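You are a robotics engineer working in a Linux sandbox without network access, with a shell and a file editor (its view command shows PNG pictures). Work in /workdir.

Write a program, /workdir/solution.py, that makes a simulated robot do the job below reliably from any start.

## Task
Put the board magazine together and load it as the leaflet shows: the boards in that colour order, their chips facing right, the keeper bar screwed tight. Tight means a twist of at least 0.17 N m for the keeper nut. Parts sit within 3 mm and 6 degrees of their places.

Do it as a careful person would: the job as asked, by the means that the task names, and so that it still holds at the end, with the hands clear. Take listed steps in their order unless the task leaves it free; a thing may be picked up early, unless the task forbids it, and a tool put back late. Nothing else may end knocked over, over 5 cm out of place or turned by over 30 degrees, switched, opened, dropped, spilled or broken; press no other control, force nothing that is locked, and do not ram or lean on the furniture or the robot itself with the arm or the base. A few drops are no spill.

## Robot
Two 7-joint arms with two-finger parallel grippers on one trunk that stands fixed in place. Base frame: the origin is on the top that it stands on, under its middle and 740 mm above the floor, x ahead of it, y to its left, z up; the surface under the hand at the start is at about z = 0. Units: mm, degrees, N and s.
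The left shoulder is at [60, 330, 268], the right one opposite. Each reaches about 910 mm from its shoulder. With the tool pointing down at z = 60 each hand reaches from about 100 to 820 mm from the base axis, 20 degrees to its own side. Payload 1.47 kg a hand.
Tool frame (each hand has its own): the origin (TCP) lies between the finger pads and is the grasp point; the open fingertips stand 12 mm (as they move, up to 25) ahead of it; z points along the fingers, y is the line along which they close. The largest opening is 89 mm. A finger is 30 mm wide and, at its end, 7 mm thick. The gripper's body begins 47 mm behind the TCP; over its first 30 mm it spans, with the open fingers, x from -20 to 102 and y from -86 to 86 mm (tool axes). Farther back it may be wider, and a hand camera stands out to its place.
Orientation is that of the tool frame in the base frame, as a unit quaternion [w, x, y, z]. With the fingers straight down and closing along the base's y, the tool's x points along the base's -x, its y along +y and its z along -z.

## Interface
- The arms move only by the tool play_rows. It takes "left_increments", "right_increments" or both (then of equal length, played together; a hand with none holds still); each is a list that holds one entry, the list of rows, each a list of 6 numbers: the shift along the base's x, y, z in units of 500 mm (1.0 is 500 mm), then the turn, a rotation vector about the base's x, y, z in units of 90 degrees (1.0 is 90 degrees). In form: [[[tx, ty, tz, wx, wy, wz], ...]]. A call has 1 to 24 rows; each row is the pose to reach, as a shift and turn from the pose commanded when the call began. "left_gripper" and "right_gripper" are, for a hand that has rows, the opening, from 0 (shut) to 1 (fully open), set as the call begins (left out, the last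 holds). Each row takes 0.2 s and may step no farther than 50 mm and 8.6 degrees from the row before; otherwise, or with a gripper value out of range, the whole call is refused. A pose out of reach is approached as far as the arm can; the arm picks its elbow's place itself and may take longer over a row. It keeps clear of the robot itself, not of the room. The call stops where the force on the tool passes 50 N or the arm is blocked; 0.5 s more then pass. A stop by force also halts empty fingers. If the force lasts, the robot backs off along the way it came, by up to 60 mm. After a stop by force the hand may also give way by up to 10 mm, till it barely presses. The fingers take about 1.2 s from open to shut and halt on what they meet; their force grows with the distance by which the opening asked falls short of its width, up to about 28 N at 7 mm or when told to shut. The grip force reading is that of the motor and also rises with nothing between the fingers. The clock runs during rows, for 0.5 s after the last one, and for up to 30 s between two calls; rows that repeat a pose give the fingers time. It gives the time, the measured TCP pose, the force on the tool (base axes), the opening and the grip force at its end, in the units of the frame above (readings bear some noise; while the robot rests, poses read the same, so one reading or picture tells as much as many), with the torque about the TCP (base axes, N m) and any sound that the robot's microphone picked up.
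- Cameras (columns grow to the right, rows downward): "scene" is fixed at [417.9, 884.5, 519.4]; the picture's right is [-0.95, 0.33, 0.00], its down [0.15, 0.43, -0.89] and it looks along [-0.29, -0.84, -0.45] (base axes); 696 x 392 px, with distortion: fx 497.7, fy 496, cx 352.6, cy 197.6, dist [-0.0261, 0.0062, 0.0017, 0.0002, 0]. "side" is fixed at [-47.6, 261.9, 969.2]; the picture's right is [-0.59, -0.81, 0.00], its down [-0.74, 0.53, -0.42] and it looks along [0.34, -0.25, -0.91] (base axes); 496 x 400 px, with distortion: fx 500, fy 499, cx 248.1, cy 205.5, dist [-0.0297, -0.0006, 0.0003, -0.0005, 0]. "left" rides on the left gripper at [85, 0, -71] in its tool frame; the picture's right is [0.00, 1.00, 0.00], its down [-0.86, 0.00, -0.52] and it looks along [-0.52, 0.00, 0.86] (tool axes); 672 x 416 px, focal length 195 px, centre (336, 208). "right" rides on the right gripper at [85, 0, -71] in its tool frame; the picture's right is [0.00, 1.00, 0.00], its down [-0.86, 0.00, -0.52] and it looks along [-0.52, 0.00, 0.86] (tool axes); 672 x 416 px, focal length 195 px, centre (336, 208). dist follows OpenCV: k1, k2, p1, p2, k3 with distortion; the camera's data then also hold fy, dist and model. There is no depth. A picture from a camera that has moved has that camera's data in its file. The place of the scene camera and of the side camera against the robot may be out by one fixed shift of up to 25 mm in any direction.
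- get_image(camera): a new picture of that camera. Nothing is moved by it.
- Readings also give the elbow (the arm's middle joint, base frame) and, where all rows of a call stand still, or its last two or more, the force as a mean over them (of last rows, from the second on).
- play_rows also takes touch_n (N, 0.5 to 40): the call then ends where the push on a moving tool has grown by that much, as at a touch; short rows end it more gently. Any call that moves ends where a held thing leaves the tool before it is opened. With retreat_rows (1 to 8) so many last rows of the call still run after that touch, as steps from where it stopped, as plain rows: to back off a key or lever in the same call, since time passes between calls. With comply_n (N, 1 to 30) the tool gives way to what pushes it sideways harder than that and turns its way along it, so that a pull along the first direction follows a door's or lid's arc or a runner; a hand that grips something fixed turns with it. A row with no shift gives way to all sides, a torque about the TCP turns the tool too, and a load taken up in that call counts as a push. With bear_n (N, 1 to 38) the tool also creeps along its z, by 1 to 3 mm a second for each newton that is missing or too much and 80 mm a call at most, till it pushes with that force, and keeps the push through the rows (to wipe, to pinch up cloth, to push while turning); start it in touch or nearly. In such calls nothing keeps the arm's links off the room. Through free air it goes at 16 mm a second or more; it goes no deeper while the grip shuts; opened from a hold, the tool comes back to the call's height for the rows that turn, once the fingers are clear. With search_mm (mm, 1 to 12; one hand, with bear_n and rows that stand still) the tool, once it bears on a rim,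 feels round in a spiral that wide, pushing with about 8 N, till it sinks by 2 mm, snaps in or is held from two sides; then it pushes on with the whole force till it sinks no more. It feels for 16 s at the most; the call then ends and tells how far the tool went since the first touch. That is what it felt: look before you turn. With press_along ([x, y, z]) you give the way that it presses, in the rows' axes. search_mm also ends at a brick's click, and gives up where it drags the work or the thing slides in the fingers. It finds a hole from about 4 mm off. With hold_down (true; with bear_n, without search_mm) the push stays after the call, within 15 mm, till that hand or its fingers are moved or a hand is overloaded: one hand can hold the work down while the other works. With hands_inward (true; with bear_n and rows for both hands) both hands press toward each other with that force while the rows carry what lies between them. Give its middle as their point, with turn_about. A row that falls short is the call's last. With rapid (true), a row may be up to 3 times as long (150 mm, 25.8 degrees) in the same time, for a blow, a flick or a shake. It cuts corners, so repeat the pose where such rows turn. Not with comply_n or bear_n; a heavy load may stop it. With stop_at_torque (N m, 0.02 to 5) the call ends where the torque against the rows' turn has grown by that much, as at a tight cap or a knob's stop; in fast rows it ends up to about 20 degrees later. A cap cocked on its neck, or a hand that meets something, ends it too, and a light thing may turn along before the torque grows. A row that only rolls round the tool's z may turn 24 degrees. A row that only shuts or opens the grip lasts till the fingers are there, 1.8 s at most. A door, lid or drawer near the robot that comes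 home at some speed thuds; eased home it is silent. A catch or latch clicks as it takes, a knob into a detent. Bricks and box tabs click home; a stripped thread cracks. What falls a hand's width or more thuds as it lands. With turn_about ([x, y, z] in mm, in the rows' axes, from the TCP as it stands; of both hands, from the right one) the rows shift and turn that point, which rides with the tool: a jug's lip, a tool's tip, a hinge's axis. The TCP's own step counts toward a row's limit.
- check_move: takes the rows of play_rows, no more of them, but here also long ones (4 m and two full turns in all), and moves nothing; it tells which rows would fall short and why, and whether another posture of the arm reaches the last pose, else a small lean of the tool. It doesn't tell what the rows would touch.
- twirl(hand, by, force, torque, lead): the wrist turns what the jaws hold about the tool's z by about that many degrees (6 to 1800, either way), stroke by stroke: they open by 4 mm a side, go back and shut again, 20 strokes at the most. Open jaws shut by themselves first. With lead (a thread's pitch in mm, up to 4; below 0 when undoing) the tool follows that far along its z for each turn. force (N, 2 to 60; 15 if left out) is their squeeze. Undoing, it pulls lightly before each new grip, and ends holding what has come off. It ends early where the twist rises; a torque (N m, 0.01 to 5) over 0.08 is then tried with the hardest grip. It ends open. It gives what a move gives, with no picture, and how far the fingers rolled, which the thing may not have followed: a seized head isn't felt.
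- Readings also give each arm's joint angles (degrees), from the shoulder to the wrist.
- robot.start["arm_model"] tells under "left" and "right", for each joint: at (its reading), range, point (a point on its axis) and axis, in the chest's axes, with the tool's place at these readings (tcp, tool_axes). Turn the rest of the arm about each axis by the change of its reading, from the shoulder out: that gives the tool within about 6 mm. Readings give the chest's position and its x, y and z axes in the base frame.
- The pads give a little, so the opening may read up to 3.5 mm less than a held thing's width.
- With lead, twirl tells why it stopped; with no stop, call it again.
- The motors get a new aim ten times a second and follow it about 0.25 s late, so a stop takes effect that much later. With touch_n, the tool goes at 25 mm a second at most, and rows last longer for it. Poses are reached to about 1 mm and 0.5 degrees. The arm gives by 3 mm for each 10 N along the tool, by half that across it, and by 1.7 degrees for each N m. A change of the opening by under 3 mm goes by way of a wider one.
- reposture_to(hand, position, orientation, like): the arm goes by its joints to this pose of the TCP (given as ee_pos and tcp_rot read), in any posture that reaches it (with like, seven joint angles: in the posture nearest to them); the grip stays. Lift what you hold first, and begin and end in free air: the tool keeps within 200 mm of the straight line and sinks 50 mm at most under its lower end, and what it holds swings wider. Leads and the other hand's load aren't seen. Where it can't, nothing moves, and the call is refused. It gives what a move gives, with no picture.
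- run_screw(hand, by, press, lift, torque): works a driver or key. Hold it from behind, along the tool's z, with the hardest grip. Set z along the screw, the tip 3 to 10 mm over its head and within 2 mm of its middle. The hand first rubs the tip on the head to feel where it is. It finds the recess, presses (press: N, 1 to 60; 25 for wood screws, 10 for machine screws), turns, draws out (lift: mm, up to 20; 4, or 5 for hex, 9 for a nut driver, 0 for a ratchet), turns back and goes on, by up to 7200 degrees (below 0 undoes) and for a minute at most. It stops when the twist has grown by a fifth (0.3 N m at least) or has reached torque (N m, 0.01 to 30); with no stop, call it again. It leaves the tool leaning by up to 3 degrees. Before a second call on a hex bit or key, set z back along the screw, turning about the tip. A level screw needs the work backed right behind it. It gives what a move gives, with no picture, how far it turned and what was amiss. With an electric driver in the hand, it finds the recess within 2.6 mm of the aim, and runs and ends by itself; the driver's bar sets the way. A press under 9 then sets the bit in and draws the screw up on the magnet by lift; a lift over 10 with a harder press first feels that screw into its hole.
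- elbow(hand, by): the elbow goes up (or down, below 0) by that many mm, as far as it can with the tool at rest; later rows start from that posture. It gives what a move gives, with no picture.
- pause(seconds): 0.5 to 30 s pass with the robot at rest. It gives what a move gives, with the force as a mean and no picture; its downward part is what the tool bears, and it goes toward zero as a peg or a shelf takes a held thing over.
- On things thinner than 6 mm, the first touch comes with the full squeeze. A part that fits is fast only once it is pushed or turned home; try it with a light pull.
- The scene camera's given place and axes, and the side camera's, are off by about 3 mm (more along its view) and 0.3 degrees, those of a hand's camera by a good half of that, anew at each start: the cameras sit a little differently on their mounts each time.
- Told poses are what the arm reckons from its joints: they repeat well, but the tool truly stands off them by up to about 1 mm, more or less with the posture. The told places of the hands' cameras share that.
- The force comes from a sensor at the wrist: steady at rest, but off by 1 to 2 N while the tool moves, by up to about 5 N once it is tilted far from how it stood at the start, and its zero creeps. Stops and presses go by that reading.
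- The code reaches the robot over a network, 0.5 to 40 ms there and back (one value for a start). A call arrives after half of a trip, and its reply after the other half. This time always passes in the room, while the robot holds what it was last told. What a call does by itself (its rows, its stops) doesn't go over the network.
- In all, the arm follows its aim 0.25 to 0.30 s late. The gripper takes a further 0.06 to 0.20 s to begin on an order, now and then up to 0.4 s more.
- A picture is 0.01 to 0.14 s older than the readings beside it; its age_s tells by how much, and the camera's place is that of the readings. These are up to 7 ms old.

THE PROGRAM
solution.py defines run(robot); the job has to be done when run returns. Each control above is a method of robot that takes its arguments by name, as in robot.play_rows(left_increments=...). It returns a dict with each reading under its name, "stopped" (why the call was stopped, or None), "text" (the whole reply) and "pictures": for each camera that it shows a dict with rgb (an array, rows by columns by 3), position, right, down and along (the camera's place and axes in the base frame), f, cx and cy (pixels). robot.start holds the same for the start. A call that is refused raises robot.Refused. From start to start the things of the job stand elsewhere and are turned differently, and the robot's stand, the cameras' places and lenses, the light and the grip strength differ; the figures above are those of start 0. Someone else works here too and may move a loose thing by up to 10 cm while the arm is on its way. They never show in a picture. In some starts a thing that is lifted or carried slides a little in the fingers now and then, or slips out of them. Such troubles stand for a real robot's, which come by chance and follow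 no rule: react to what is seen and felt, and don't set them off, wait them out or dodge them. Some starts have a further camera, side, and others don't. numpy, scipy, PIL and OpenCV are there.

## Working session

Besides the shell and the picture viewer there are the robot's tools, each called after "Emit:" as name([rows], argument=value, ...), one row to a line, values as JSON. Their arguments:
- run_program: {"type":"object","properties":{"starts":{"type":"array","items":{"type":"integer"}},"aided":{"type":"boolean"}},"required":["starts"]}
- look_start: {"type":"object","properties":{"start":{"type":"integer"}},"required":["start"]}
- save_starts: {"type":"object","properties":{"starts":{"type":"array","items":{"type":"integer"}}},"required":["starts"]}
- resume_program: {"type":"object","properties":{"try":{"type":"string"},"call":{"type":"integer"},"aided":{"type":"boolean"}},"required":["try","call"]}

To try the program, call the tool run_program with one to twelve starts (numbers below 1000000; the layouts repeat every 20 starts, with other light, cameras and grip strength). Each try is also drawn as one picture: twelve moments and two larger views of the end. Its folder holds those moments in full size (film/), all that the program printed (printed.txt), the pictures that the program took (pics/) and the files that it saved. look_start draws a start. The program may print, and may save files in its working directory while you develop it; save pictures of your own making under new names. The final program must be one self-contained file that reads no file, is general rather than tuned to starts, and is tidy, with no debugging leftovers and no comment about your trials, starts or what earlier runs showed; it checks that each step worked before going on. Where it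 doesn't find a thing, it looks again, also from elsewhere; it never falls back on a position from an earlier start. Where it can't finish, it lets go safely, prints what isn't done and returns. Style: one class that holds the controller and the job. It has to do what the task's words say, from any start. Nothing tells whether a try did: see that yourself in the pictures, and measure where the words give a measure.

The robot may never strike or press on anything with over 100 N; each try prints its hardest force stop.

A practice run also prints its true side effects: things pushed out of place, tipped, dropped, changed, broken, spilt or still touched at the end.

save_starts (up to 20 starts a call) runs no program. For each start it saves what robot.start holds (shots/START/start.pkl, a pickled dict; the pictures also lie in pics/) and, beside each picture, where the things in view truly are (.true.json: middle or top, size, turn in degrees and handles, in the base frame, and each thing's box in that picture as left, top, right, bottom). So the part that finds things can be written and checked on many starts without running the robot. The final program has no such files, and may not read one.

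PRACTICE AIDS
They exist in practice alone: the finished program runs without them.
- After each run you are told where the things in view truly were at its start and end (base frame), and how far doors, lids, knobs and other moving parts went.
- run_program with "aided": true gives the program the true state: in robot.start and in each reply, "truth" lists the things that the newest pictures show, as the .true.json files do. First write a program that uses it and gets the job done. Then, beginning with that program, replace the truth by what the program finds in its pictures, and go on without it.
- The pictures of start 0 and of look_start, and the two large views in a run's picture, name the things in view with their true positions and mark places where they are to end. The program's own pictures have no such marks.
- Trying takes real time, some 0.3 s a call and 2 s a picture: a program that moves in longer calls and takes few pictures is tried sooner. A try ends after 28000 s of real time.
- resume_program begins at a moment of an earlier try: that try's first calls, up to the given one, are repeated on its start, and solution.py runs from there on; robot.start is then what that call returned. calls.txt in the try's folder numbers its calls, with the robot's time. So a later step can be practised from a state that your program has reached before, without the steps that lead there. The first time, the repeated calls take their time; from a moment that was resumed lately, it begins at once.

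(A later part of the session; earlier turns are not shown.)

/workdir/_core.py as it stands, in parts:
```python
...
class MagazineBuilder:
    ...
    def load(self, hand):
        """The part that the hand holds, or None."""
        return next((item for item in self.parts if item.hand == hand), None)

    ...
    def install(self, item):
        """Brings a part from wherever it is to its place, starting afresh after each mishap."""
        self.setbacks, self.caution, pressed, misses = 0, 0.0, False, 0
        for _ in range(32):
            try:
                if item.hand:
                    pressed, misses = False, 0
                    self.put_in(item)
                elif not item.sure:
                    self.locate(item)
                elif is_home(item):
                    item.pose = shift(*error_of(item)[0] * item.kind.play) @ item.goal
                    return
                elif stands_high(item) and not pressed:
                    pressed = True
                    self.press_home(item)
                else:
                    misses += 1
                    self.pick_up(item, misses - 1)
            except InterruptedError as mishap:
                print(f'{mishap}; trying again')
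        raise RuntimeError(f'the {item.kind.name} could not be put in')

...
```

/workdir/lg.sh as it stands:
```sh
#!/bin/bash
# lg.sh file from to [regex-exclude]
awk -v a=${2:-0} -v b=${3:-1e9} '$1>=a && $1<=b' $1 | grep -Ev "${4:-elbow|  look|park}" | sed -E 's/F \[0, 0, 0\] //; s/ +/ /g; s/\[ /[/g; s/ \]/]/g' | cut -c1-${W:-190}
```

```bash
cd /workdir; cat mock.py mockall.sh mkres.py x_state.py | cut -c1-260 | head -150; cat x_t.py
```

```text
import sys,pickle,time,glob,numpy as np,cv2
from truth import truth
S=int(sys.argv[1]); SLIPS=dict(x.split(':') for x in sys.argv[2:])   # liftnumber:mode
G={'LOGNAME':f'm/log{S}.txt','VIEWNAME':f'm/views{S}.pkl'}
exec(compile(''.join(open(f).read() for f in sorted(glob.glob('src/[a-z]_*.py')))+open('debug_tail.py').read(),'_core.py','exec'),G); globals().update({k:v for k,v in G.items() if not k.startswith('__')})

import os; rng=np.random.default_rng(int(os.environ.get('SEED',S)))
NUTS={0:[(55,450),(100,-4)],1:[(34,207),(152,-248)],2:[(396,-268),(463,398)],3:[(346,349),(459,-249)],4:[(70,-218),(164,488,44)],5:[(38,-127),(135,59)],6:[(174,-312),(533,275)],7:[(79,-234),(235,512)],8:[(151,-66),(282,524)],9:[(121,199),(176,-234)],10:[(382,4
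class Mock:
    class Refused(Exception): pass
    def __init__(s):
        st=pickle.load(open(f'shots/{S}/start.pkl','rb')); s.st=st; s.t=0
        b=[t for t in truth(S) if t['name']=='keeper bar'][0]['centre']; s.K=K=shift(b[0]-88,b[1])
        lf=[t for t in truth(S) if 'leaf' in t['name']]
        L=shift(*lf[0]['centre'][:2],4)@turn(z=lf[0]['yaw']+90)@shift(x=-96.5) if lf else K@shift(215,20,4)
        plan=L@turn(y=-60)@shift(PLAN_HEIGHT,PLAN_Y)@np.diag([PLAN_SCALE,PLAN_SCALE,1,1])
        cols=dict(r='red',g='green',b='blue')
        s.decor=placed(plan,joined(solid(56,138,(0,.1),'steel'),*(placed(shift(y=q*STUD_Y),solid(12,12,(0,.3),'red',True)) for q in SIDES),*(solid(30,(y-3.5,y+3.5),(0,.2),cols[c]) for y,c in zip(GROOVES,'ggbrgbbr')),solid(11,135,(0,.25),'bright')))
        s.fixed=joined(placed(K,joined(KIT,KIT_FITTINGS)),placed(L,LEAFLET))
        P=[]
        for x,y,c in [(46,-200,'green'),(46,-280,'green'),(126,-280,'blue'),(126,-200,'red'),(126,280,'green'),(46,280,'blue'),(126,200,'blue'),(46,200,'red')]:
            P.append(part(BOARD,board_solids(c),K@shift(x,y,8)@turn(x=4)@shift(z=44)))
        for q in SIDES: P.append(part(PLATE,plate_solids(),K@shift(-36,q*225,30)@turn(z=90)))
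        for q in SIDES: P.append(part(WALL,wall_solids(),K@shift(146+16.5*q,0,8)@turn(z=-90*q)@turn(x=rng.uniform(3,6))@shift(z=36)))
        P.append(part(BAR,bar_solids(),K@shift(88,0,20)@turn(z=90)))
        for n in NUTS[S]:
            p=moved(inverse(K),(n[0],n[1],0)); on=-69<p[0]<181 and abs(p[1])<360
            T=shift(n[0],n[1],18 if on else 10)
            if len(n)>2: T=shift(n[0],n[1],11.4)@turn(z=rng.uniform(0,360))@turn(x=45)
            P.append(part(NUT,nut_solids(),T))
        s.P=P; s.arm={h:arm_model(st,h) for h in HANDS}; s.j={h:np.array(st[h+'_joint angles']) for h in HANDS}
        s.cmd={h:forward(s.arm[h],s.j[h])[0] for h in HANDS}; s.op={h:88.8 for h in HANDS}; s.hold={h:None for h in HANDS}
        s.mount={h:twist(rng.normal(size=6)*[1,1.2,2,.12,.12,.12]) for h in HANDS}; s.lifts=0; s.slip=None; s.said=set()
        s.start={**st,**s.read()}
    def tool(s,h): return forward(s.arm[h],s.j[h])[0]
    def read(s,stop=None):
        r={'t':s.t,'stopped':stop,'text':''}
        for h in HANDS:
            T=s.tool(h); q=Rotation.from_matrix(T[:3,:3]).as_quat()
            r.update({h+'_ee_pos':T[:3,3].round(1),h+'_tcp_rot':np.roll(q,1).round(3),h+'_opening':round(s.op[h],1),h+'_joint angles':s.j[h].round(1),h+'_contact_force':[0,0,0]})
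        return r
    def body(s,h): return joined(placed(s.tool(h),hand_solids(s.op[h])),arm_solids(s.arm[h],s.j[h])[2:][::-1])
    def stand(s): return joined(STAND,*(arm_solids(s.arm[h],s.j[h])[:2] for h in HANDS))
    def say(s,*a):
        if a[:3] not in s.said: s.said.add(a[:3]); print('  MOCK',round(s.t),*a); G['_log']('MOCK',*a)
    def collide(s,h):
        held=s.hold[h] and s.hold[h][0]
        B=s.body(h)
        for nm,o in [('fixed',s.fixed),('other',s.body(OTHER[h]))]+[(p.kind.name+str(i),placed(p.pose,p.solids)) for i,p in enumerate(s.P) if p is not held]:
            c=clearance(B,o,1)
            if c<-1: s.say('hand',h,nm,round(c,1),s.tool(h)[:3,3]-s.K[:3,3])
        if clearance(B[:-1],s.stand(),1)<-1: s.say('hand',h,'stand')
    def play_rows(s,**k):
        h='left' if 'left_increments' in k else 'right'; rows=np.array(k[h+'_increments'][0])*[500,500,500,90,90,90]
        assert 1<=len(rows)<=24
        poses=[stepped(s.cmd[h],r) for r in rows]
        for a,b in zip([s.cmd[h]]+poses,poses):
            d=step_between(a,b)
            if length(d[:3])>50 or length(d[3:])>8.6: raise s.Refused(f'step {d}')
        if h+'_gripper' in k: assert 0<=k[h+'_gripper']<=1; s.setgrip(h,k[h+'_gripper']*88.8)
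        if 'bear_n' in k: s.say('bear',h,s.t); poses=[]
        stop=None
        for n,T in enumerate(poses):
            s.t+=.2; s.cmd[h]=T
            j=follow(s.arm[h],stepped(T,rng.normal(size=6)*[.3,.3,.3,.1,.1,.1]*(n==len(poses)-1)),s.j[h],15,limit=0)
            if j is None: s.say('unreachable',h,s.t,T[:3,3],s.j[h]); s.cmd[h]=s.tool(h); break
            s.j[h]=j
            if s.hold[h]:
                p=s.hold[h][0]; p.pose=s.tool(h)@s.hold[h][1]
                if s.slip and p.pose[2,3]>p.source[2,3]+40: s.drop(h,p)
                if not s.hold[h]: stop='the held thing left the tool'; s.cmd[h]=s.tool(h); break
            s.collide(h)
            if 'touch_n' in k and s.hold[h] and p.kind is NUT and p.pose[2,3]<141.3 and abs(abs((inverse(s.K)@p.pose)[1,3])-STUD_Y)<2 and p.pose[2,3]>130: stop='touch'; s.cmd[h]=s.tool(h); break
        s.t+=.5
        return s.read(stop)
    def drop(s,h,p):
        mode=s.slip; s.slip=None
        if mode=='slide': s.hold[h]=(p,s.hold[h][1]@shift(2,0,-6)@turn(y=5)); return
        if mode=='swing': s.hold[h]=(p,shift(z=18)@turn(y=25*np.sign(s.hold[h][1][0,3]))@shift(z=-18)@s.hold[h][1]); return
        s.hold[h]=None; s.op[h]=0
        if mode=='back': p.pose=p.source; return
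        if mode in('rim','up'): p.pose=shift(*p.source[:2,3]+(10,10),p.source[2,3]+(2 if mode=='rim' else -6))@turn(z=rng.uniform(0,360))@turn(x=90 if mode=='rim' else 180); return
        others=joined(s.fixed,s.stand(),*(placed(q.pose,q.solids) for q in s.P if q is not p))
        while True:
            R=turn(z=rng.uniform(0,360))@turn(x=0 if p.kind in (BAR,NUT) else rng.choice([90,-90]))
            xy=p.pose[:2,3]+rng.normal(size=2)*70
            for z in np.arange(60,0,-.5):
                if clearance(placed(shift(*xy,z)@R,p.solids),others,1)<0: break
            if z<30: p.pose=shift(*xy,z+.5)@R; break
        s.say('dropped',p.kind.name,s.t,untwist(inverse(s.K)@p.pose))
    def setgrip(s,h,mm):
        T=s.tool(h)
        if s.hold[h]:
            if mm>s.op[h]:
                p=s.hold[h][0]; s.hold[h]=None; s.op[h]=mm
                if s.hold[OTHER[h]] and s.hold[OTHER[h]][0] is p: return
                L=inverse(s.K)@p.pose; z={'wall':50,'end plate':64,'board':72,'keeper bar':121,'keeper nut':141}[p.kind.name]
                G['_log']('MOCK released',p.kind.name,untwist(L))
                if abs(L[1,3])>150:
                    z={'wall':44,'end plate':30,'board':52,'keeper bar':20,'keeper nut':30}[p.kind.name]
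                    if p.kind is NUT:
                        le=lean_of(L); to=0 if le<30 else 45 if le<70 else 90 if le<110 else 180; ax=unit(np.cross(Z,L[:3,2])); z={0:30,45:31.4,90:32,180:24}[to]
                        p.pose=stepped(p.pose,np.r_[0,0,0,ax*(to-le)])
                p.pose=shift(z=z-L[2,3])@p.pose
            return
        if mm<s.op[h]:
            probe=placed(T,solid(15,s.op[h]/2,(-10,fingertip(s.op[h]*.8)))) 
            for p in s.P:
                if clearance(probe,placed(p.pose,p.solids),1)<0 and mm<1:
                    H=inverse(T)@steadied(p)
                    if p.kind.thin and abs(H[1,1])>.9: H[1,3]=(1.5*H[1,1] if p.kind is WALL else 0)
                    if p.kind is NUT: w=24; H[1,3]=0
                    else:
                        ax=np.abs(H[1,:3]).argmax(); w={0:2*p.kind.half[0],2:2*p.kind.half[2],1:{'wall':7,'end plate':4,'board':7,'keeper bar':23}[p.kind.name]}[ax]
                    s.hold[h]=(p,H); s.op[h]=w; p.source=p.pose; p.pose=T@H; s.lifts+=1; s.slip=SLIPS.get(str(s.lifts)); G['_log']('MOCK gripped',p.kind.name,H[:3,3],s.lifts); return
        s.op[h]=mm
    def reposture_to(s,hand,position,orientation,like):
        s.j[hand]=follow(s.arm[hand],s.tool(hand),like,limit=0); s.cmd[hand]=s.tool(hand); s.t+=2.5; return s.read()
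    def twirl(s,hand,**k):
        T=s.tool(hand); p=min((p for p in s.P if p.kind is NUT),key=lambda p:length((p.pose-T)[:3,3]))
        G['_log']('MOCK twirl',(inverse(T)@p.pose)[:3,3]); p.pose=shift(*p.pose[:2,3],135); s.t+=165
        return s.read('the twist at the wrist rose to the torque asked for')
    def get_image(s,camera):
        told=s.tool(camera)@CAMERA; v=SimpleNamespace(pose=told@s.mount[camera],focal=195.,centre=np.array([335.5,207.5]))
        R=joined(s.stand(),*map(s.body,HANDS)); R['paint']='paper'
        sizes=length(R['box'][:,:3,:3],axis=1); R['paint'][np.sort(sizes,1)[:,1]<17]='black'
        scene=joined(s.fixed,s.decor,R,*(placed(p.pose,p.solids) for p in s.P))
        rr,cc=np.mgrid[:416,:672]; rays=rays_through(v,np.column_stack([cc.ravel(),rr.ravel()])).reshape(416,672,3)
        depth=np.full((416,672),np.inf); im=np.zeros((416,672,3),np.float32)+PAINT['room']
        for i in range(len(scene)):
            px,d=project(v,moved(scene['box'][i],EDGES[False][:,:2].reshape(-1,3)))
            if d.max()<1: continue
            lo,hi=np.clip([px.min(0),px.max(0)+2],0,(672,416)).astype(int)
            sl=np.s_[lo[1]:hi[1],lo[0]:hi[0]]; r=rays[sl]
            if not r.size: continue
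            t=cast(v.pose[:3,3],r.reshape(-1,3),scene[i:i+1])[0].reshape(r.shape[:2])
            m=t<depth[sl]; depth[sl][m]=t[m]; im[sl][m]=PAINT[scene['paint'][i]]
        im=cv2.GaussianBlur(im,(0,0),.7)+rng.normal(size=im.shape)*2
        return {'pictures':{camera:dict(rgb=np.clip(im,0,255).astype(np.uint8),position=told[:3,3],right=told[:3,0],down=told[:3,1],along=told[:3,2],f=195.,cx=336.,cy=208.)}}
m=Mock(); t=time.time(); G['run'](m); print(S,'sim',round(m.t),'real',round(time.time()-t),'pictures',len(G['_VIEWS']))
#!/bin/bash
# mockall.sh "args1" "args2" ...
cd /workdir; export OMP_NUM_THREADS=1 OPENBLAS_NUM_THREADS=1
printf '%s\n' "$@" | xargs -P2 -I{} sh -c 'python3 mock.py {} 2>&1 | grep -v -E "leaflet shows|hand (left|right) wall1[01] -[123]" | grep -v -E "hand (left|right) fixed -1" | uniq -c | sed -E "s/ +/ /g" | cut -c1-200 > "m/out_$(echo {} | tr " :" "__").txt"'
# mkres.py RUN time : writes x_state.py, which restores the builder as it was at the last view before that time
from dev import *
from dev import _RUNS
run=sys.argv[1]; t=float(sys.argv[2]); load(run,0); D=[d for d in _RUNS[run] if d['t']<=t+.05]; last=D[-1]
L=lambda a: None if a is None else np.round(a,5).tolist()
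kit={h:[d for d in D if d['hand']==h][-1] for h in HANDS}

def _job(self):
    restore(self); self.parts[14].sure=False
    h='left'; goal=twist([-57.9,-329.2,71.8,113.4,-113.4,25.1])
    way=self.route(h,goal,88.8); path=path_through([self.aim[h],*(self.kit[h]@p for p in (*way,goal))],45)[1:]
    def rows(P): return [[(step_between(self.aim[h],p)/(500,500,500,90,90,90)).tolist() for p in P]]
    print(len(path),[untwist(inverse(self.kit[h])@p).round().tolist() for p in path[::4]])
    r=self.robot.check_move(left_increments=rows(path[:22])); print({k:v for k,v in r.items() if k!='pictures'})
    r=self.robot.check_move(left_increments=rows(path[:2])); print({k:v for k,v in r.items() if k!='pictures'})
    r=self.robot.check_move(left_increments=rows(path[2::3])); print(r['text'])
    r=self.robot.play_rows(left_increments=rows(path[:22])); print(r['text'][-500:], r['stopped'], list(r))
MagazineBuilder.do_job=_job
```

```bash
cd /workdir; awk '$2>=455 && $2<=565' runs/023_start156/calls.txt | tr '\n' ';'; echo; cat mkres.py | tail -n +7 | cut -c1-250; W=220 ./lg.sh runs/023_start156/log.txt 455 565 "likeliest" | cut -c1-150 | head -30
```

```text
172 455.8 s play_rows;173 457.8 s play_rows;174 460.1 s reposture_to;175 460.1 s get_image;176 480.1 s play_rows;177 485.1 s play_rows;178 486.7 s play_rows;179 487.7 s reposture_to;180 492.2 s play_rows;181 522.2 s play_rows;182 523.1 s play_rows;183 554.4 s reposture_to;184 560.2 s play_rows;185 561.9 s play_rows;186 562.0 s get_image;187 563.8 s play_rows;
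S=start(int(run.split('start')[1])%20)
calls=[l.split() for l in open(f'runs/{run}/calls.txt')]
open('x_state.py','w').write(f'''

def restore(self):
    self.parts=[]
    try: self.overview=None; self.take_stock()
    except TypeError: del self.overview
    self.kit={{h:squared(np.array(k)) for h,k in { {h:L(d['kit']) for h,d in kit.items()} }.items()}}
    self.sightings={{h:[self.kit[h]] for h in HANDS}}
    self.mount={{h:squared(np.array(k)) for h,k in { {h:L(inverse(d['told'])@d['kit']@d['pose']) for h,d in kit.items()} }.items()}}
    self.leaflet=LEAFLET.copy(); self.leaflet['box']={L(last['leaflet']['box'])}; self.order='green green blue red green blue blue red'.split()
    for it,(c,p) in zip(self.parts,{[(p[1],L(p[2])) for p in last['parts']]}):
        it.pose=None if p is None else squared(np.array(p)); it.sure=p is not None
        if c: it.colour,it.solids=c,board_solids(c)
''')
print(last['t'],[ (i,untwist(p[2]).round().tolist()) for i,p in enumerate(last['parts']) if p[2] is not None and i in map(int,sys.argv[3:])])
 455.8 114 l play_ [-80.8 227. 90.1] F [-0.8, 0.0, 0.2] op 88.9 [-83, -66, 71, 163, 44, 86, 67] 
 457.8 114 l play_ [-77.1 220.4 87.4] F [-0.6, 0.2, 0.2] op 88.9 [-82, -74, 74, 163, 48, 91, 87] 
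 460.1 114 l repos [-77. 220.2 87.1] F [-0.7, 0.1, 0.1] op 88.9 [-15, -28, 0, 168, -7, 65, 140] 
 460.1 114 look 42 l True [-113.8 262.6 183.4] kit [286.36 171.39 -1.14 -0.21 0.1 0.22]
 460.1 118 edges 3 0 [508 286] [-116.9 220. 4.2 63.3 74. 75.4] lean 88 0.86
 460.1 118 locate gave None [-116.9 220. 4.2 63.3 74. 75.4]
 460.1 129 DRAG plate2 right 59.9 way [-0. -70. 0.] tool [-114. 199.4 31.5] [-0. 0. -10.] [7.1 -7.1 -0.]
 460.1 129 park left
 487.7 129 l repos [38.9 1.3 806.4] F [-0.3, 0.2, 0.6] op 88.9 [29, -35, 0, 78, 1, 72, 0] 
 492.2 129 r play_ [-98. 192. 123.5] F [-0.2, 0.3, 0.3] op 0.0 [80, 58, -1, 45, 2, 77, 123] 
 492.2 129 !! move the right arm did not get there: it fell short goal [-114. 199.4 71.5 -166.3 68.9 0.] at [-98. 192. 123.5 166. -67.7 -1.8] [80. 58.
 492.2 153 DRAG plate2 right 77.4 way [-0. -100. 0.] tool [-114. 191.1 35.3] [-0. 3.4 -9.4] [0. 9.4 3.4]
 492.2 153 park left
 522.2 154 r play_ [-95.6 158.7 186.3] F [-0.6, -0.1, 0.3] op 0.0 [59, 32, 24, 87, -8, 48, 12] 
 523.1 154 r play_ [-102.6 155. 190.] F [-0.4, -0.2, 0.4] op 0.0 [58, 30, 25, 91, -9, 45, 6] 
 523.1 154 !! move the right arm did not get there: it fell short goal [-114. 191.1 75.3 -116.4 -116.4 -20.5] at [-102.6 155. 190. -128.7 -102.3 -13.6
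 523.1 199 FAILED plate2 the end plate lies where no hand can take it
 523.1 199 HOME plate2 [-116.9 124.6 -59.8] 115.3
 523.1 199 INSTALL plate3 goal [0. -95.5 64. 0. 0. 0.7]
 523.1 202 take plate3 right cost 7.7 op 22 w 4 tip [-15. 0. 6.] z [0. 0. -10.] x [-0. -10. 0.]
 554.4 202 r repos [-102.4 154.5 190.1] F [-0.6, 0.0, 0.2] op 0.0 [77, 28, 2, 91, 7, 45, -4] 
 560.2 202 r play_ [-26.4 -189.3 161.9] F [-0.1, -0.2, -0.1] op 21.8 [70, -16, -13, 145, -4, 49, 128] 
 561.9 202 r play_ [-36.4 -240.2 120.7] F [-0.1, -0.2, 0.0] op 21.8 [65, -20, -12, 156, -6, 44, 148] 
 561.9 202 look 43 r True [-33.9 -325.6 193.6] kit [282.68 170.31 0.72 0.23 -0.04 0.04]
```

```bash
cd /workdir; for r in runs/01[456]_* runs/022_*; do echo "$r: $(grep -v leaflet $r/printed.txt | sed 's/; trying again//' | sort | uniq -c | tr -s ' ' | tr '\n' ';' | cut -c1-250)"; done
```

```text
runs/014_start20:  1 stopped, as the end plate could not be put in. Not done: the end plates, the boards, the keeper bar, the keeper nuts; 2 the right arm did not get there: it fell short; 14 the right hand has no free way;
runs/014_start25:  1 stopped, as the keeper nut lies where no hand can take it. Not done: the keeper nuts; 3 the end plate did not go in; 1 the fingers did not get hold of the keeper bar;
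runs/015_start41:  1 stopped, as the board lies where no hand can take it. Not done: the boards, the keeper bar, the keeper nuts;
runs/015_start44:  1 stopped, as the wall is nowhere to be seen. Not done: the walls, the end plates, the boards, the keeper bar, the keeper nuts; 1 the fingers did not get hold of the wall;
runs/015_start47:  1 stopped, as the wall is nowhere to be seen. Not done: the walls, the end plates, the boards, the keeper bar, the keeper nuts; 1 the fingers did not get hold of the wall;
runs/015_start48:  1 stopped, as the board lies where no hand can take it. Not done: the boards, the keeper bar, the keeper nuts; 1 the fingers did not get hold of the board;
runs/015_start51:  1 stopped, as the wall lies where no hand can take it. Not done: the walls, the end plates, the boards, the keeper bar, the keeper nuts; 1 the wall slipped out;
runs/015_start56:  1 stopped, as the wall is nowhere to be seen. Not done: the walls, the end plates, the boards, the keeper bar, the keeper nuts; 1 the fingers did not get hold of the wall;
runs/016_start60:  1 the board slipped out; 1 the keeper nut slipped out; 1 the magazine is built, loaded and screwed tight; 1 the right arm did not get there: stopped in row 1 (right hand): the held thing left the tool; the commanded pose is now the measured one; 1 t
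runs/016_start62:  1 the fingers did not get hold of the keeper bar; 2 the fingers did not get hold of the keeper nut; 1 the magazine is built, loaded and screwed tight; 1 the right arm did not get there: it fell short;
runs/016_start64:  1 the fingers did not get hold of the keeper nut; 1 the magazine is built, loaded and screwed tight;
runs/016_start66:  1 the board slipped out; 1 the fingers did not get hold of the keeper bar; 1 the keeper nut slipped out; 1 the magazine is built, loaded and screwed tight;
runs/016_start69:  1 the end plate slipped out; 1 the magazine is built, loaded and screwed tight; 1 the right arm did not get there: stopped in row 1 (right hand): the held thing left the tool; the commanded pose is now the measured one; 1 the right hand has no free 
runs/016_start72:  1 the magazine is built, loaded and screwed tight;
runs/016_start74:  1 the board is not where it was; 1 the board slipped out; 1 the magazine is built, loaded and screwed tight; 1 the right arm did not get there: it fell short;
runs/016_start75:  1 the magazine is built, loaded and screwed tight;
runs/022_start121:  1 the left arm did not get there: it fell short; 1 the magazine is built, loaded and screwed tight;
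runs/022_start123:  1 the board slipped out; 1 the magazine is built, loaded and screwed tight; 1 the right arm did not get there: it fell short;
runs/022_start125:  2 the left hand has no free way; 1 the magazine is built, loaded and screwed tight;
runs/022_start127:  2 the left arm did not get there: it fell short; 1 the magazine is built, loaded and screwed tight;
runs/022_start128:  1 the magazine is built, loaded and screwed tight;
runs/022_start130:  1 the magazine is built, loaded and screwed tight;
runs/022_start131:  1 the magazine is built, loaded and screwed tight;
runs/022_start133:  1 the left arm did not get there: it fell short; 1 the magazine is built, loaded and screwed tight;
runs/022_start136:  1 the fingers did not get hold of the keeper nut; 1 the keeper bar slipped out; 1 the keeper nut is not where it was; 1 the magazine is built, loaded and screwed tight;
runs/022_start137:  1 the magazine is built, loaded and screwed tight;
runs/022_start138:  1 the end plate slipped out; 1 the magazine is built, loaded and screwed tight;
runs/022_start139:  1 the magazine is built, loaded and screwed tight; 1 the wall slipped out;
```

```bash
cd /workdir; for r in runs/022_* runs/016_*; do grep -H -B2 -E "!! move|noroute" $r/log.txt | grep -vE "look|elbow|likel" | sed -E 's/runs\///; s/\/log.txt//; s/ +/ /g' | cut -c1-250; done | head -50
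```

```text
022_start121- 665.5 69 INSTALL nut14 goal [ 0. 123.5 141. 0. 0. 0. ]
022_start121- 665.5 69 LOCATE nut14
022_start121: 665.5 73 noroute left from [107. 74.4 204.7] to [-199.5 61.8 64. ] [ 18. -1. -14. 127. 27. 93. 31.] room 30 piece 0 vs beige [56. 0. 4.] 20 | [ 96. -25. 0. 170. 3. 60. 124.] room 30 piece 0 vs beige [56. 0. 4.] 20 |
--
022_start121- 1013.7 107 l play_ [ -83.1 -367.7 262.9] F [0.6, 1.1, -1.1] op 41.6 [89, 21, -11, 85, 4, 74, 109] 
022_start121- 1015.5 107 l play_ [ -82.5 -367.6 116.6] F [0.6, 0.8, -1.2] op 41.6 [89, 29, -10, 97, 6, 55, 121] 
022_start121: 1015.5 107 !! move the left arm did not get there: it fell short goal [ -82.1 -368. 88. 167.2 66.7 0. ] at [ -82.5 -367.6 116.6 -167. -66.7 -0. ] [ 89. 29. -10. 97. 6. 55. 121.] [ 30. -35. -0. 78. 0. 72. -0.] t: 1015.5 left_ee_pos: [152
022_start123- 575.2 65 r play_ [-52.9 175.6 186.6] F [-0.6, -0.7, -0.1] op 88.8 [60, 16, 20, 104, -6, 61, -45] 
022_start123- 576.2 65 r play_ [-52.4 175.6 187.8] F [-0.7, -0.4, 0.2] op 88.8 [59, 16, 20, 104, -6, 61, -51] 
022_start123: 576.2 65 !! move the right arm did not get there: it fell short goal [-53.4 174.1 215.1 -90. 155.9 0. ] at [ -52.4 175.6 187.8 -72.6 -164.6 0.5] [ 59. 16. 20. 104. -6. 61. -51.] [ 30. -35. 0. 78. 0. 72. 0.] t: 576.2 left_ee_pos: [326.1,
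022_start125- 916.8 78 INSTALL nut14 goal [ 0. -123.5 141. 0. 0. 0. ]
022_start125- 916.8 78 LOCATE nut14
022_start125: 916.8 81 noroute left from [ 22.5 252.7 199.9] to [-246.7 -198.3 69.5] [-31. -21. 0. 149. 34. 88. 36.] room 30 piece 0 vs beige [56. 0. 4.] 20 | [ 93. 12. -0. 130. -0. 37. 93.] room 30 piece 0 vs beige [56. 0. 4.] 20 |
--
022_start125- 952.8 96 take nut14 left cost 3.9 op 42 w 24 tip [ 0. 0. -7.] z [ 0. -0. -10.] x [ 2.1 -9.8 0. ]
022_start125- 952.8 96 park right
022_start125: 952.8 102 noroute left from [-246.6 -198.5 70.1] to [-246.3 -195.9 87.6] [ 89. 13. 4. 130. -1. 37. -146.] room 30 piece 17 vs robot [-258.7 -341.9 267.3] 12.4 | [ 93. 10. -0. 130. 0. 40. 15.] room 30 piece 0 vs beige [56. 0. 4.] 20 |
022_start125- 952.8 102 park right
022_start125: 952.8 108 noroute left from [-246.6 -198.5 70.1] to [-246.3 -195.9 87.6] [ 89. 13. 4. 130. -1. 37. -146.] room 30 piece 17 vs robot [-258.7 -341.9 267.3] 12.4 | [ 93. 10. -0. 130. 0. 40. 15.] room 30 piece 0 vs beige [56. 0. 4.] 20 |
--
022_start125- 952.8 120 take nut14 left cost 5.9 op 42 w 24 tip [ 0. 0. -7.] z [ 0. -0. -10.] x [ 2.1 -9.8 0. ]
022_start125- 952.8 120 park right
022_start125: 952.8 130 noroute left from [-246.6 -198.5 70.1] to [-246.3 -195.9 87.6] [ 89. 13. 4. 130. -1. 37. -146.] room 30 piece 17 vs robot [-258.7 -341.9 267.3] 12.4 | [ 93. 10. -0. 130. 0. 40. 15.] room 30 piece 0 vs beige [56. 0. 4.] 20 |
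022_start125- 952.8 130 park right
022_start125: 952.8 139 noroute left from [-246.6 -198.5 70.1] to [-246.3 -195.9 87.6] [ 89. 13. 4. 130. -1. 37. -146.] room 30 piece 17 vs robot [-258.7 -341.9 267.3] 12.4 | [ 93. 10. -0. 130. 0. 40. 15.] room 30 piece 0 vs beige [56. 0. 4.] 20 |
022_start127- 966.4 94 l play_ [ 66.4 -283.1 118.4] F [-0.6, -1.7, 1.3] op 88.8 [18, 27, 38, 108, 9, 61, 86] 
022_start127- 968.8 94 l play_ [-117.6 -399.6 67.3] F [-0.5, -1.4, 1.1] op 88.8 [44, 40, 38, 100, 1, 52, 106] 
022_start127: 968.8 94 !! move the left arm did not get there: it fell short goal [-130.2 -404.8 64.1 -163.9 -43.9 36.3] at [-117.6 -399.6 67.3 -163.9 -44.3 36.8] [ 44. 40. 38. 100. 1. 52. 106.] [ 29. -35. 0. 78. 1. 72. -1.] t: 968.8 left_ee_pos: [11
--
022_start127- 970.4 94 l repos [-118.1 -399.9 67.3] F [-1.0, -1.3, 0.8] op 88.8 [74, 34, 2, 99, 28, 57, 88] 
022_start127- 971.5 94 l play_ [-118. -399.7 66.9] F [-0.4, -1.3, 0.9] op 88.8 [74, 34, 2, 99, 28, 57, 88] 
022_start127: 971.5 94 !! move the left arm did not get there: it fell short goal [-130.2 -404.8 64.1 -163.9 -43.9 36.3] at [-118. -399.7 66.9 -164. -44.4 37. ] [74. 34. 2. 99. 28. 57. 88.] [ 29. -35. 0. 78. 1. 72. -1.] t: 971.5 left_ee_pos: [118.9, 
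022_start133- 967.5 85 l play_ [ -34.4 -419. 63.3] F [0.2, 0.5, 0.5] op 88.8 [63, 37, 15, 99, -3, 32, 27] 
022_start133: 967.5 85 !! move the left arm did not get there: it fell short goal [ -20.6 -392. 63.7 113.4 -113.4 25.1] at [ -34.4 -419. 63.3 150.1 -69.4 3.9] [63. 37. 15. 99. -3. 32. 27.] [ 31. -35. -0. 78. -1. 72. 1.] t: 967.5 left_ee_pos: [198.8, 
016_start64- 1014.0 109 INSTALL nut14 goal [ 0. -123.5 141. 0. 0. 0. ]
016_start64- 1014.0 109 LOCATE nut14
016_start64: 1014.0 112 noroute left from [ 77.2 284.7 235.7] to [-165.3 -262.4 173. ] [-34. -13. -1. 132. 19. 97. 26.] room 15.0 piece 0 vs robot [-36.8 108.6 315.3] 5.0 | [ 89. -8. 0. 146. 1. 17. 88.] room 30 piece 0 vs beige [56. 0. 4.] 20 |
016_start69- 711.5 86 take nut13 right cost 4.0 op 42 w 24 tip [ 0. 0. -7.] z [ -0.6 -0.2 -10. ] x [-9.9 1.2 0.6]
016_start69- 711.5 86 park left
016_start69: 729.8 93 noroute right from [ 93.1 -298.7 806.1] to [-113.3 79.9 85.9] [ 30. -35. 0. 78. 0. 72. 0.] room 30 piece 0 vs beige [56. 0. 4.] 20 | [ 84. 23. -0. 112. -0. 45. -89.] room 30 piece 0 vs beige [56. 0. 4.] 20 |
016_start69- 729.8 93 park left
016_start69: 729.8 100 noroute right from [ 93.1 -298.7 806.1] to [-113.3 79.9 85.9] [ 30. -35. 0. 78. 0. 72. 0.] room 30 piece 0 vs beige [56. 0. 4.] 20 | [ 84. 23. -0. 112. -0. 45. -89.] room 30 piece 0 vs beige [56. 0. 4.] 20 |
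```

```bash
cd /workdir; W=210 ./lg.sh runs/023_start146/log.txt 0 700 "elbow|park|  look|edges|fit |play_ \[|repos" | head -90
```

```text
 2.4 0 l play_ [299.8 149.7 389.8] F [0.6, 0.0, 0.0] op 88.8 [33, -33, 3, 120, 2, 93, -145] 
 8.9 2 l play_ [50.1 226. 390.7] F [0.3, 0.3, 0.3] op 88.8 [-9, -38, 16, 122, 10, 95, -29] 
 13.5 2 l play_ [49.5 310. 390.8] F [0.4, -0.5, 0.2] op 88.8 [-47, -46, 26, 122, 19, 100, 65] 
 19.6 2 l play_ [16.6 251.3 389.3] F [0.7, 0.1, 0.3] op 88.8 [26, -43, -7, 126, -5, 97, 21] 
 25.0 3 mount [-0.02 0.94 -0.03 0.05 -0.03 0.19] ['[282.17 20.25 -0.51 0.02 -0.14 -0.2]', '[281.64 19.68 0.44 0.18 0.08 -0.17]', '[281.72 20.11 -0.14 -0.04 0.02 -0.2]']
 29.5 3 r play_ [17.9 -170. 389.7] F [0.0, 0.1, -0.5] op 88.8 [18, -34, 12, 120, 7, 93, -151] 
 36.2 4 r play_ [48.8 -270.9 389.] F [0.0, 0.1, -0.1] op 88.8 [-4, -37, 13, 122, 8, 95, -23] 
 40.5 4 r play_ [46.6 -350. 388.6] F [0.0, 0.0, 0.0] op 88.8 [-41, -44, 24, 123, 16, 99, 69] 
 46.6 4 r play_ [15.1 -287.9 388.8] F [0.1, 0.1, -0.1] op 88.8 [29, -43, -8, 126, -6, 97, 22] 
 52.1 5 mount [0.41 0.35 1.59 -0.06 0.04 0.11] ['[284.78 20.55 -0.46 -0.04 0.07 -0.15]', '[285.39 19.86 0.37 0.07 0. -0.18]', '[284.65 20.59 0.22 -0.02 -0.02 -0.14]']
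 57.1 5 r play_ [128.3 -93.2 408.8] F [0.2, -0.6, -0.1] op 88.8 [55, -24, -12, 118, -14, 66, -100] 
 60.1 5 r play_ [100.3 -100.3 299.6] F [0.2, 0.1, -0.1] op 88.8 [60, -21, -16, 128, -16, 65, -129] 
 61.2 5 racks ['red', 'blue', 'blue', 'green', 'green', 'red', 'green', 'blue'] ['green', 'green', 'blue', 'red', 'green', 'blue', 'blue', 'red']
 61.2 8 likeliest 6 6 [-110.5 -332.1 9.7 15.6 -6.3 176.5] lean 11 0.83 597
 61.2 8 likeliest 6 6 [-110.4 -332. 9.7 0.3 -3.7 85.2] lean 3 0.82 598
 61.2 11 likeliest 6 18 [-110.4 -332. 9.9 0.2 -0.1 2.9] lean 0 0.82 600
 61.2 11 likeliest 6 18 [-110.3 -331.7 11.1 31.9 40.1 96.9] lean 45 0.73 573
 61.2 14 likeliest 6 8 [249.7 255.6 8.2 -27.6 -173.4 -9.5] lean 173 0.83 182
 61.2 14 likeliest 6 8 [249.3 255.7 8. 0.1 -18.2 -51.5] lean 18 0.84 181
 61.2 16 likeliest 6 18 [249. 255.3 9.7 -0. 0. -0.4] lean 0 0.85 194
 61.2 16 likeliest 6 18 [248.5 254.7 10.9 36.1 -33.6 -81.1] lean 45 0.78 191
 61.2 16 INSTALL wall0 goal [-38.3 0. 50. 0. 0. 90.]
 61.2 16 take wall0 left cost 3.1 op 11.5 w 7 tip [0. -1.5 12.] z [-0.5 0. -10.] x [-0. -10. 0.]
 87.8 16 l play_ [130.1 -0.1 140.9] F [0.3, 0.6, 0.2] op 21.2 [37, 6, 5, 125, -1, 49, -48] 
 89.0 16 l play_ [130. -0.1 140.6] F [0.7, 0.3, 0.0] op 21.2 [37, 6, 5, 125, -1, 49, -48] 
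 89.0 17 likeliest 1 1 [130.4 0.1 44. 2.4 2.4 90.] lean 3 0.65 1812
 92.2 17 l play_ {'touch_n': 6} [134.3 -0.3 97.4] F [0.5, 0.2, 0.4] op 21.2 [36, 11, 4, 126, -1, 43, -48] 
 93.6 17 l play_ [130. 0.1 97.9] F [0.6, 0.1, 0.2] op 11.2 [37, 11, 5, 127, -1, 42, -48] 
 95.6 17 l play_ {'touch_n': 6} [130. 0.3 80.8] F [0.2, 0.1, 0.2] op 11.2 [37, 13, 5, 128, -1, 40, -48] 
 96.7 17 l play_ [130.2 0.2 80.8] F [1.1, 0.6, 0.4] op 7.2 [37, 13, 5, 128, -2, 40, -47] 
 107.0 17 r play_ [68.4 -74.1 164.2] F [0.2, 0.3, 0.5] op 70.0 [25, 3, 2, 127, 32, 70, 46] 
 108.0 17 r play_ [68.2 -74. 164.2] F [0.1, 0.8, 0.3] op 70.0 [25, 3, 3, 127, 32, 70, 46] 
 112.3 19 lower drop 0 hold change [0.1 1.4 -0.1 0.2 0.1 -0.2]
 114.2 19 l play_ {'touch_n': 5} [-35. -0.5 99.3] F [0.6, 0.1, 0.0] op 7.2 [47, -8, 12, 149, 3, 38, -33] stopped in row 6 (left hand): the force on the tool changed by as much as was asked; the commanded pose n
 115.5 19 l play_ {'bear_n': 8} [-35. -1. 99.3] F [0.4, 0.9, 5.8] op 7.2 [47, -8, 12, 149, 2, 38, -33] 
 119.8 19 l play_ {'bear_n': 10, 'search_mm': 3} [-35.9 0. 87.2] F [0.3, 0.5, -0.1] op 7.2 [46, -7, 13, 151, 2, 34, -33] stopped in row 2 (left hand): it sank and bears again, or is held from two sides; the com
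 120.8 19 l play_ {'touch_n': 5} [-35.9 0. 87.2] F [0.3, 0.9, 0.5] op 7.2 [46, -7, 13, 151, 2, 34, -33] stopped in row 3 (left hand): the force on the tool changed by as much as was asked; the commanded pose no
 120.8 19 lowered True [0. -0.5 0.3 -1.1 -0.6 -0.1]
 122.0 19 l play_ [-35.9 0. 87.2] F [0.5, 0.5, 0.1] op 12.4 [46, -7, 13, 151, 2, 34, -33] 
 123.6 20 HOME wall0 [0. 0.2 0.] 0.0
 123.6 20 INSTALL wall1 goal [38.3 0. 50. 0. 0. -90.]
 123.6 20 take wall1 left cost 1.6 op 25 w 7 tip [0. -1.5 12.] z [0.5 0. -10.] x [0. -10. 0.]
 133.4 20 l play_ [161.8 0.1 141.2] F [0.4, 0.0, 0.0] op 24.4 [36, 11, 3, 119, -1, 50, -51] 
 133.4 21 likeliest 1 1 [161.5 -0.3 43.9 2.2 -2.2 -90.] lean 3 0.55 2105
 136.6 21 l play_ {'touch_n': 6} [158.1 -0.1 97.5] F [0.6, 0.3, 0.0] op 24.4 [36, 14, 3, 122, -1, 44, -50] 
 138.0 21 l play_ [161.4 -0.9 97.5] F [0.7, 0.1, 0.6] op 24.4 [36, 15, 3, 122, -1, 44, -51] 
 139.9 21 l play_ {'touch_n': 6} [161.6 0. 80.6] F [0.5, 0.5, 0.1] op 24.4 [36, 16, 3, 122, -1, 41, -51] 
 141.3 21 l play_ [162.5 0.1 80.9] F [3.3, 0.2, -0.3] op 7.2 [36, 16, 3, 122, -1, 41, -50] 
 145.7 21 l play_ [94.3 -4.2 134.2] F [0.5, 0.4, -0.2] op 12.0 [38, 3, 6, 130, 0, 47, -45] 
 145.7 21 !! call the wall slipped out
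 145.7 21 LOCATE wall1
 151.2 21 l play_ [95.9 -4.4 230.2] F [0.3, 0.0, -0.1] op 88.4 [37, -4, 8, 121, 0, 63, 44] 
 156.5 21 l play_ [95.7 -4.3 230.] F [0.3, 0.0, 0.3] op 88.4 [39, -4, 5, 122, 0, 62, -76] 
 157.4 21 l play_ [95.8 -4.3 230.] F [0.3, -0.1, 0.4] op 88.4 [39, -4, 5, 122, 0, 62, -76] 
 169.2 22 r play_ [138. -8.7 351.] F [-0.1, -0.1, -0.2] op 88.8 [44, -7, -1, 108, 1, 65, -82] 
 171.8 22 r play_ [95.5 -4.7 229.9] F [0.1, 0.2, 0.0] op 88.8 [46, 1, 1, 116, 0, 64, -103] 
 171.8 39 likeliest 3 24 [193.7 0.7 8.2 88. 88. 55.8] lean 116 0.77 5658
 171.8 39 likeliest 3 24 [196.7 -0.6 10.7 81.9 81.7 59.2] lean 108 0.49 5431
 206.7 43 l play_ [193.1 1.1 174.9] F [0.5, 0.1, 0.5] op 88.4 [25, 12, 12, 111, -3, 57, 69] 
 207.7 43 l play_ [193.5 0.8 175.1] F [0.4, -0.1, 0.5] op 88.4 [25, 12, 12, 111, -3, 57, 69] 
 213.1 43 l play_ [193.6 0.7 175.] F [0.3, 0.0, 0.3] op 88.4 [14, 13, 24, 111, -6, 57, -49] 
 214.1 43 l play_ [193.5 0.7 175.1] F [0.3, 0.3, 0.4] op 88.4 [14, 13, 24, 111, -6, 57, -49] 
 220.7 44 l play_ [193.7 1.3 175.4] F [0.5, 0.1, 0.0] op 88.4 [44, 12, -8, 111, 2, 57, 73] 
 224.4 44 l play_ [193.7 0.8 174.9] F [0.5, 0.3, 0.1] op 88.4 [50, 12, -15, 111, 4, 57, 154] 
 224.4 60 likeliest 3 24 [191.8 1.8 2. 93.2 92.9 51.6] lean 123 0.78 10225
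 224.4 60 likeliest 3 24 [193.3 1.2 3.9 47.2 -45.2 -81.5] lean 59 0.62 9956
 224.4 63 locate gave None [193.5 1. 37.3 -48. 48.7 -79.5]
 224.4 70 DRAG wall1 left 43.7 way [-40. 0. 0.] tool [193.5 1. 75.8] [0. 0. -10.] [-10. 0. -0.]
 255.8 70 l play_ [193.6 0.2 158.9] F [0.5, -0.1, 0.3] op 0.0 [41, 13, -4, 112, 1, 55, 25] 
 260.7 70 l play_ [193.4 1.2 142.9] F [0.6, 0.1, 0.0] op 0.0 [24, 15, 13, 114, -4, 52, -115] 
 262.7 70 l play_ [193.7 0.9 115.9] F [0.0, 0.5, 0.5] op 0.0 [25, 17, 13, 115, -5, 49, -140] 
 266.6 70 l play_ {'touch_n': 5} [193.6 0.6 76.] F [-0.2, 0.5, 1.0] op 0.0 [25, 22, 12, 116, -7, 43, -139] stopped in row 16 (left hand): the force on the tool changed by as much as was asked; the commanded pos
 267.9 70 l play_ {'bear_n': 5} [193.7 0.4 75.7] F [-2.7, 1.9, 6.2] op 0.0 [25, 22, 12, 116, -7, 43, -138] 
 269.5 70 l play_ {'bear_n': 5} [147.2 1. 66.3] F [0.6, 0.3, 0.1] op 0.0 [26, 17, 14, 125, -6, 39, -136] 
 271.3 70 LOCATE wall1
 277.5 70 l play_ [152.2 1.3 149.] F [0.5, 0.3, 0.3] op 88.4 [33, 9, 7, 120, -1, 52, -11] 
 280.3 70 l play_ [153.9 0.7 159.1] F [0.5, 0.2, 0.5] op 88.4 [36, 8, 4, 119, 0, 53, 39] 
 285.6 71 l play_ [153.2 0.9 158.3] F [0.8, 0.0, -0.1] op 88.4 [27, 8, 13, 120, -2, 52, -79] 
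 286.5 71 l play_ [153.2 1. 158.2] F [0.7, -0.1, 0.2] op 88.4 [27, 8, 13, 120, -2, 52, -79] 
 291.8 71 l play_ [147.2 27.8 148.8] F [0.4, 0.5, 0.3] op 88.4 [26, 2, 6, 130, 20, 44, 50] 
 296.8 71 l play_ [153.7 58.8 145.6] F [0.7, 0.1, 0.2] op 88.4 [23, -2, 4, 138, 38, 39, 147] 
 297.7 71 l play_ [153.8 58.8 145.6] F [0.6, 0.0, 0.2] op 88.4 [23, -2, 4, 138, 38, 39, 147] 
 297.7 85 likeliest 3 22 [196.5 -0.4 11.9 81.6 81.3 61.7] lean 106 0.75 8574
 297.7 85 likeliest 3 22 [194.4 -9.3 6.6 88.7 88.6 55.5] lean 117 0.71 8253
 297.7 88 locate gave None [196.1 0.6 38.5 -49.3 50.2 -78.9]
 297.7 95 DRAG wall1 left 47.3 way [-40. 0. 0.] tool [196.1 0.6 72.1] [-0. -0. -10.] [0. 10. -0.]
 325.4 95 l play_ [195.9 0.8 111.8] F [0.4, 0.2, 0.3] op 0.0 [35, 18, 1, 115, -1, 48, 127] 
 329.5 95 l play_ {'touch_n': 5} [195.2 0.4 70.8] F [-0.5, 0.4, 1.5] op 0.0 [35, 22, 1, 116, -1, 42, 127] stopped in row 17 (left hand): the force on the tool changed by as much as was asked; the commanded pose
 330.9 95 l play_ {'bear_n': 5} [195.4 0.4 70.5] F [-2.3, 1.5, 6.0] op 0.0 [35, 22, 1, 116, -1, 42, 127] 
 332.5 95 l play_ {'bear_n': 5} [149.5 -0. 61.7] F [0.5, 0.1, -0.2] op 0.0 [38, 17, 2, 125, -1, 38, 131] 
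```

```bash
cd /workdir; grep -E "  look" runs/023_start146/log.txt | sed -n 10,22p | cut -c1-90; export OMP_NUM_THREADS=1; python3 - <<'E'
import pickle,cv2,numpy as np
V=pickle.load(open('runs/023_start146/views.pkl','rb'))
ims=[cv2.imdecode(V[i]['rgb'],1)[...,::-1] for i in (17,18,19,20)]
print([V[i]['t'] for i in (17,18,19,20)])
cv2.imwrite('v/a.png',np.vstack([np.hstack(ims[:2]),np.hstack(ims[2:])]))
E
```

```text
  108.0    17   look 9 r True [ 156.2 -137.5  175.1] kit [284.4   20.31   0.85  -0.14   0.
  110.2    18   look 10 l True [-36.3 -84.1 182.6] kit [282.47  19.73  -0.57  -0.09   0.06
  110.2    18   look 11 r True [ 156.3 -137.5  175.1] kit [284.39  20.35   0.79  -0.13   0
  123.6    19   look 12 l True [-38.8 -81.9 220.1] kit [282.7   19.63  -0.32  -0.03   0.09
  123.6    20   look 13 r True [ 156.3 -137.5  175.1] kit [284.4   20.34   0.76  -0.14   0
  133.4    20   look 14 l True [161.1 -85.1 212.1] kit [282.32  20.19   0.07  -0.04   0.05
  151.2    21   look 15 l True [178.8  -4.4 302.3] kit [282.4   20.18  -0.2   -0.04   0.08
  157.4    21   look 16 l True [ 52.5 -77.1 301.7] kit [282.61  20.43  -0.32   0.02   0.07
  171.8    22   look 17 r True [ 23.6  38.4 301.6] kit [284.06  20.49   0.12  -0.05   0.08
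  207.7    43   look 18 l True [267.1  43.4 246.7] kit [281.37  20.42  -0.37  -0.03  -0.03
  215.3    44   look 19 l True [191.6 -83.8 247.1] kit [282.04  19.94  -0.04  -0.03   0.06
  224.4    44   look 20 l True [150.2  73.8 246. ] kit [282.25  21.08   0.26   0.07   0.04
  262.7    70   look 21 l True [107.9   0.5 188.7] kit [282.87  20.62  -0.25  -0.02   0.11
[171.8, 207.7, 215.3, 224.4]
```

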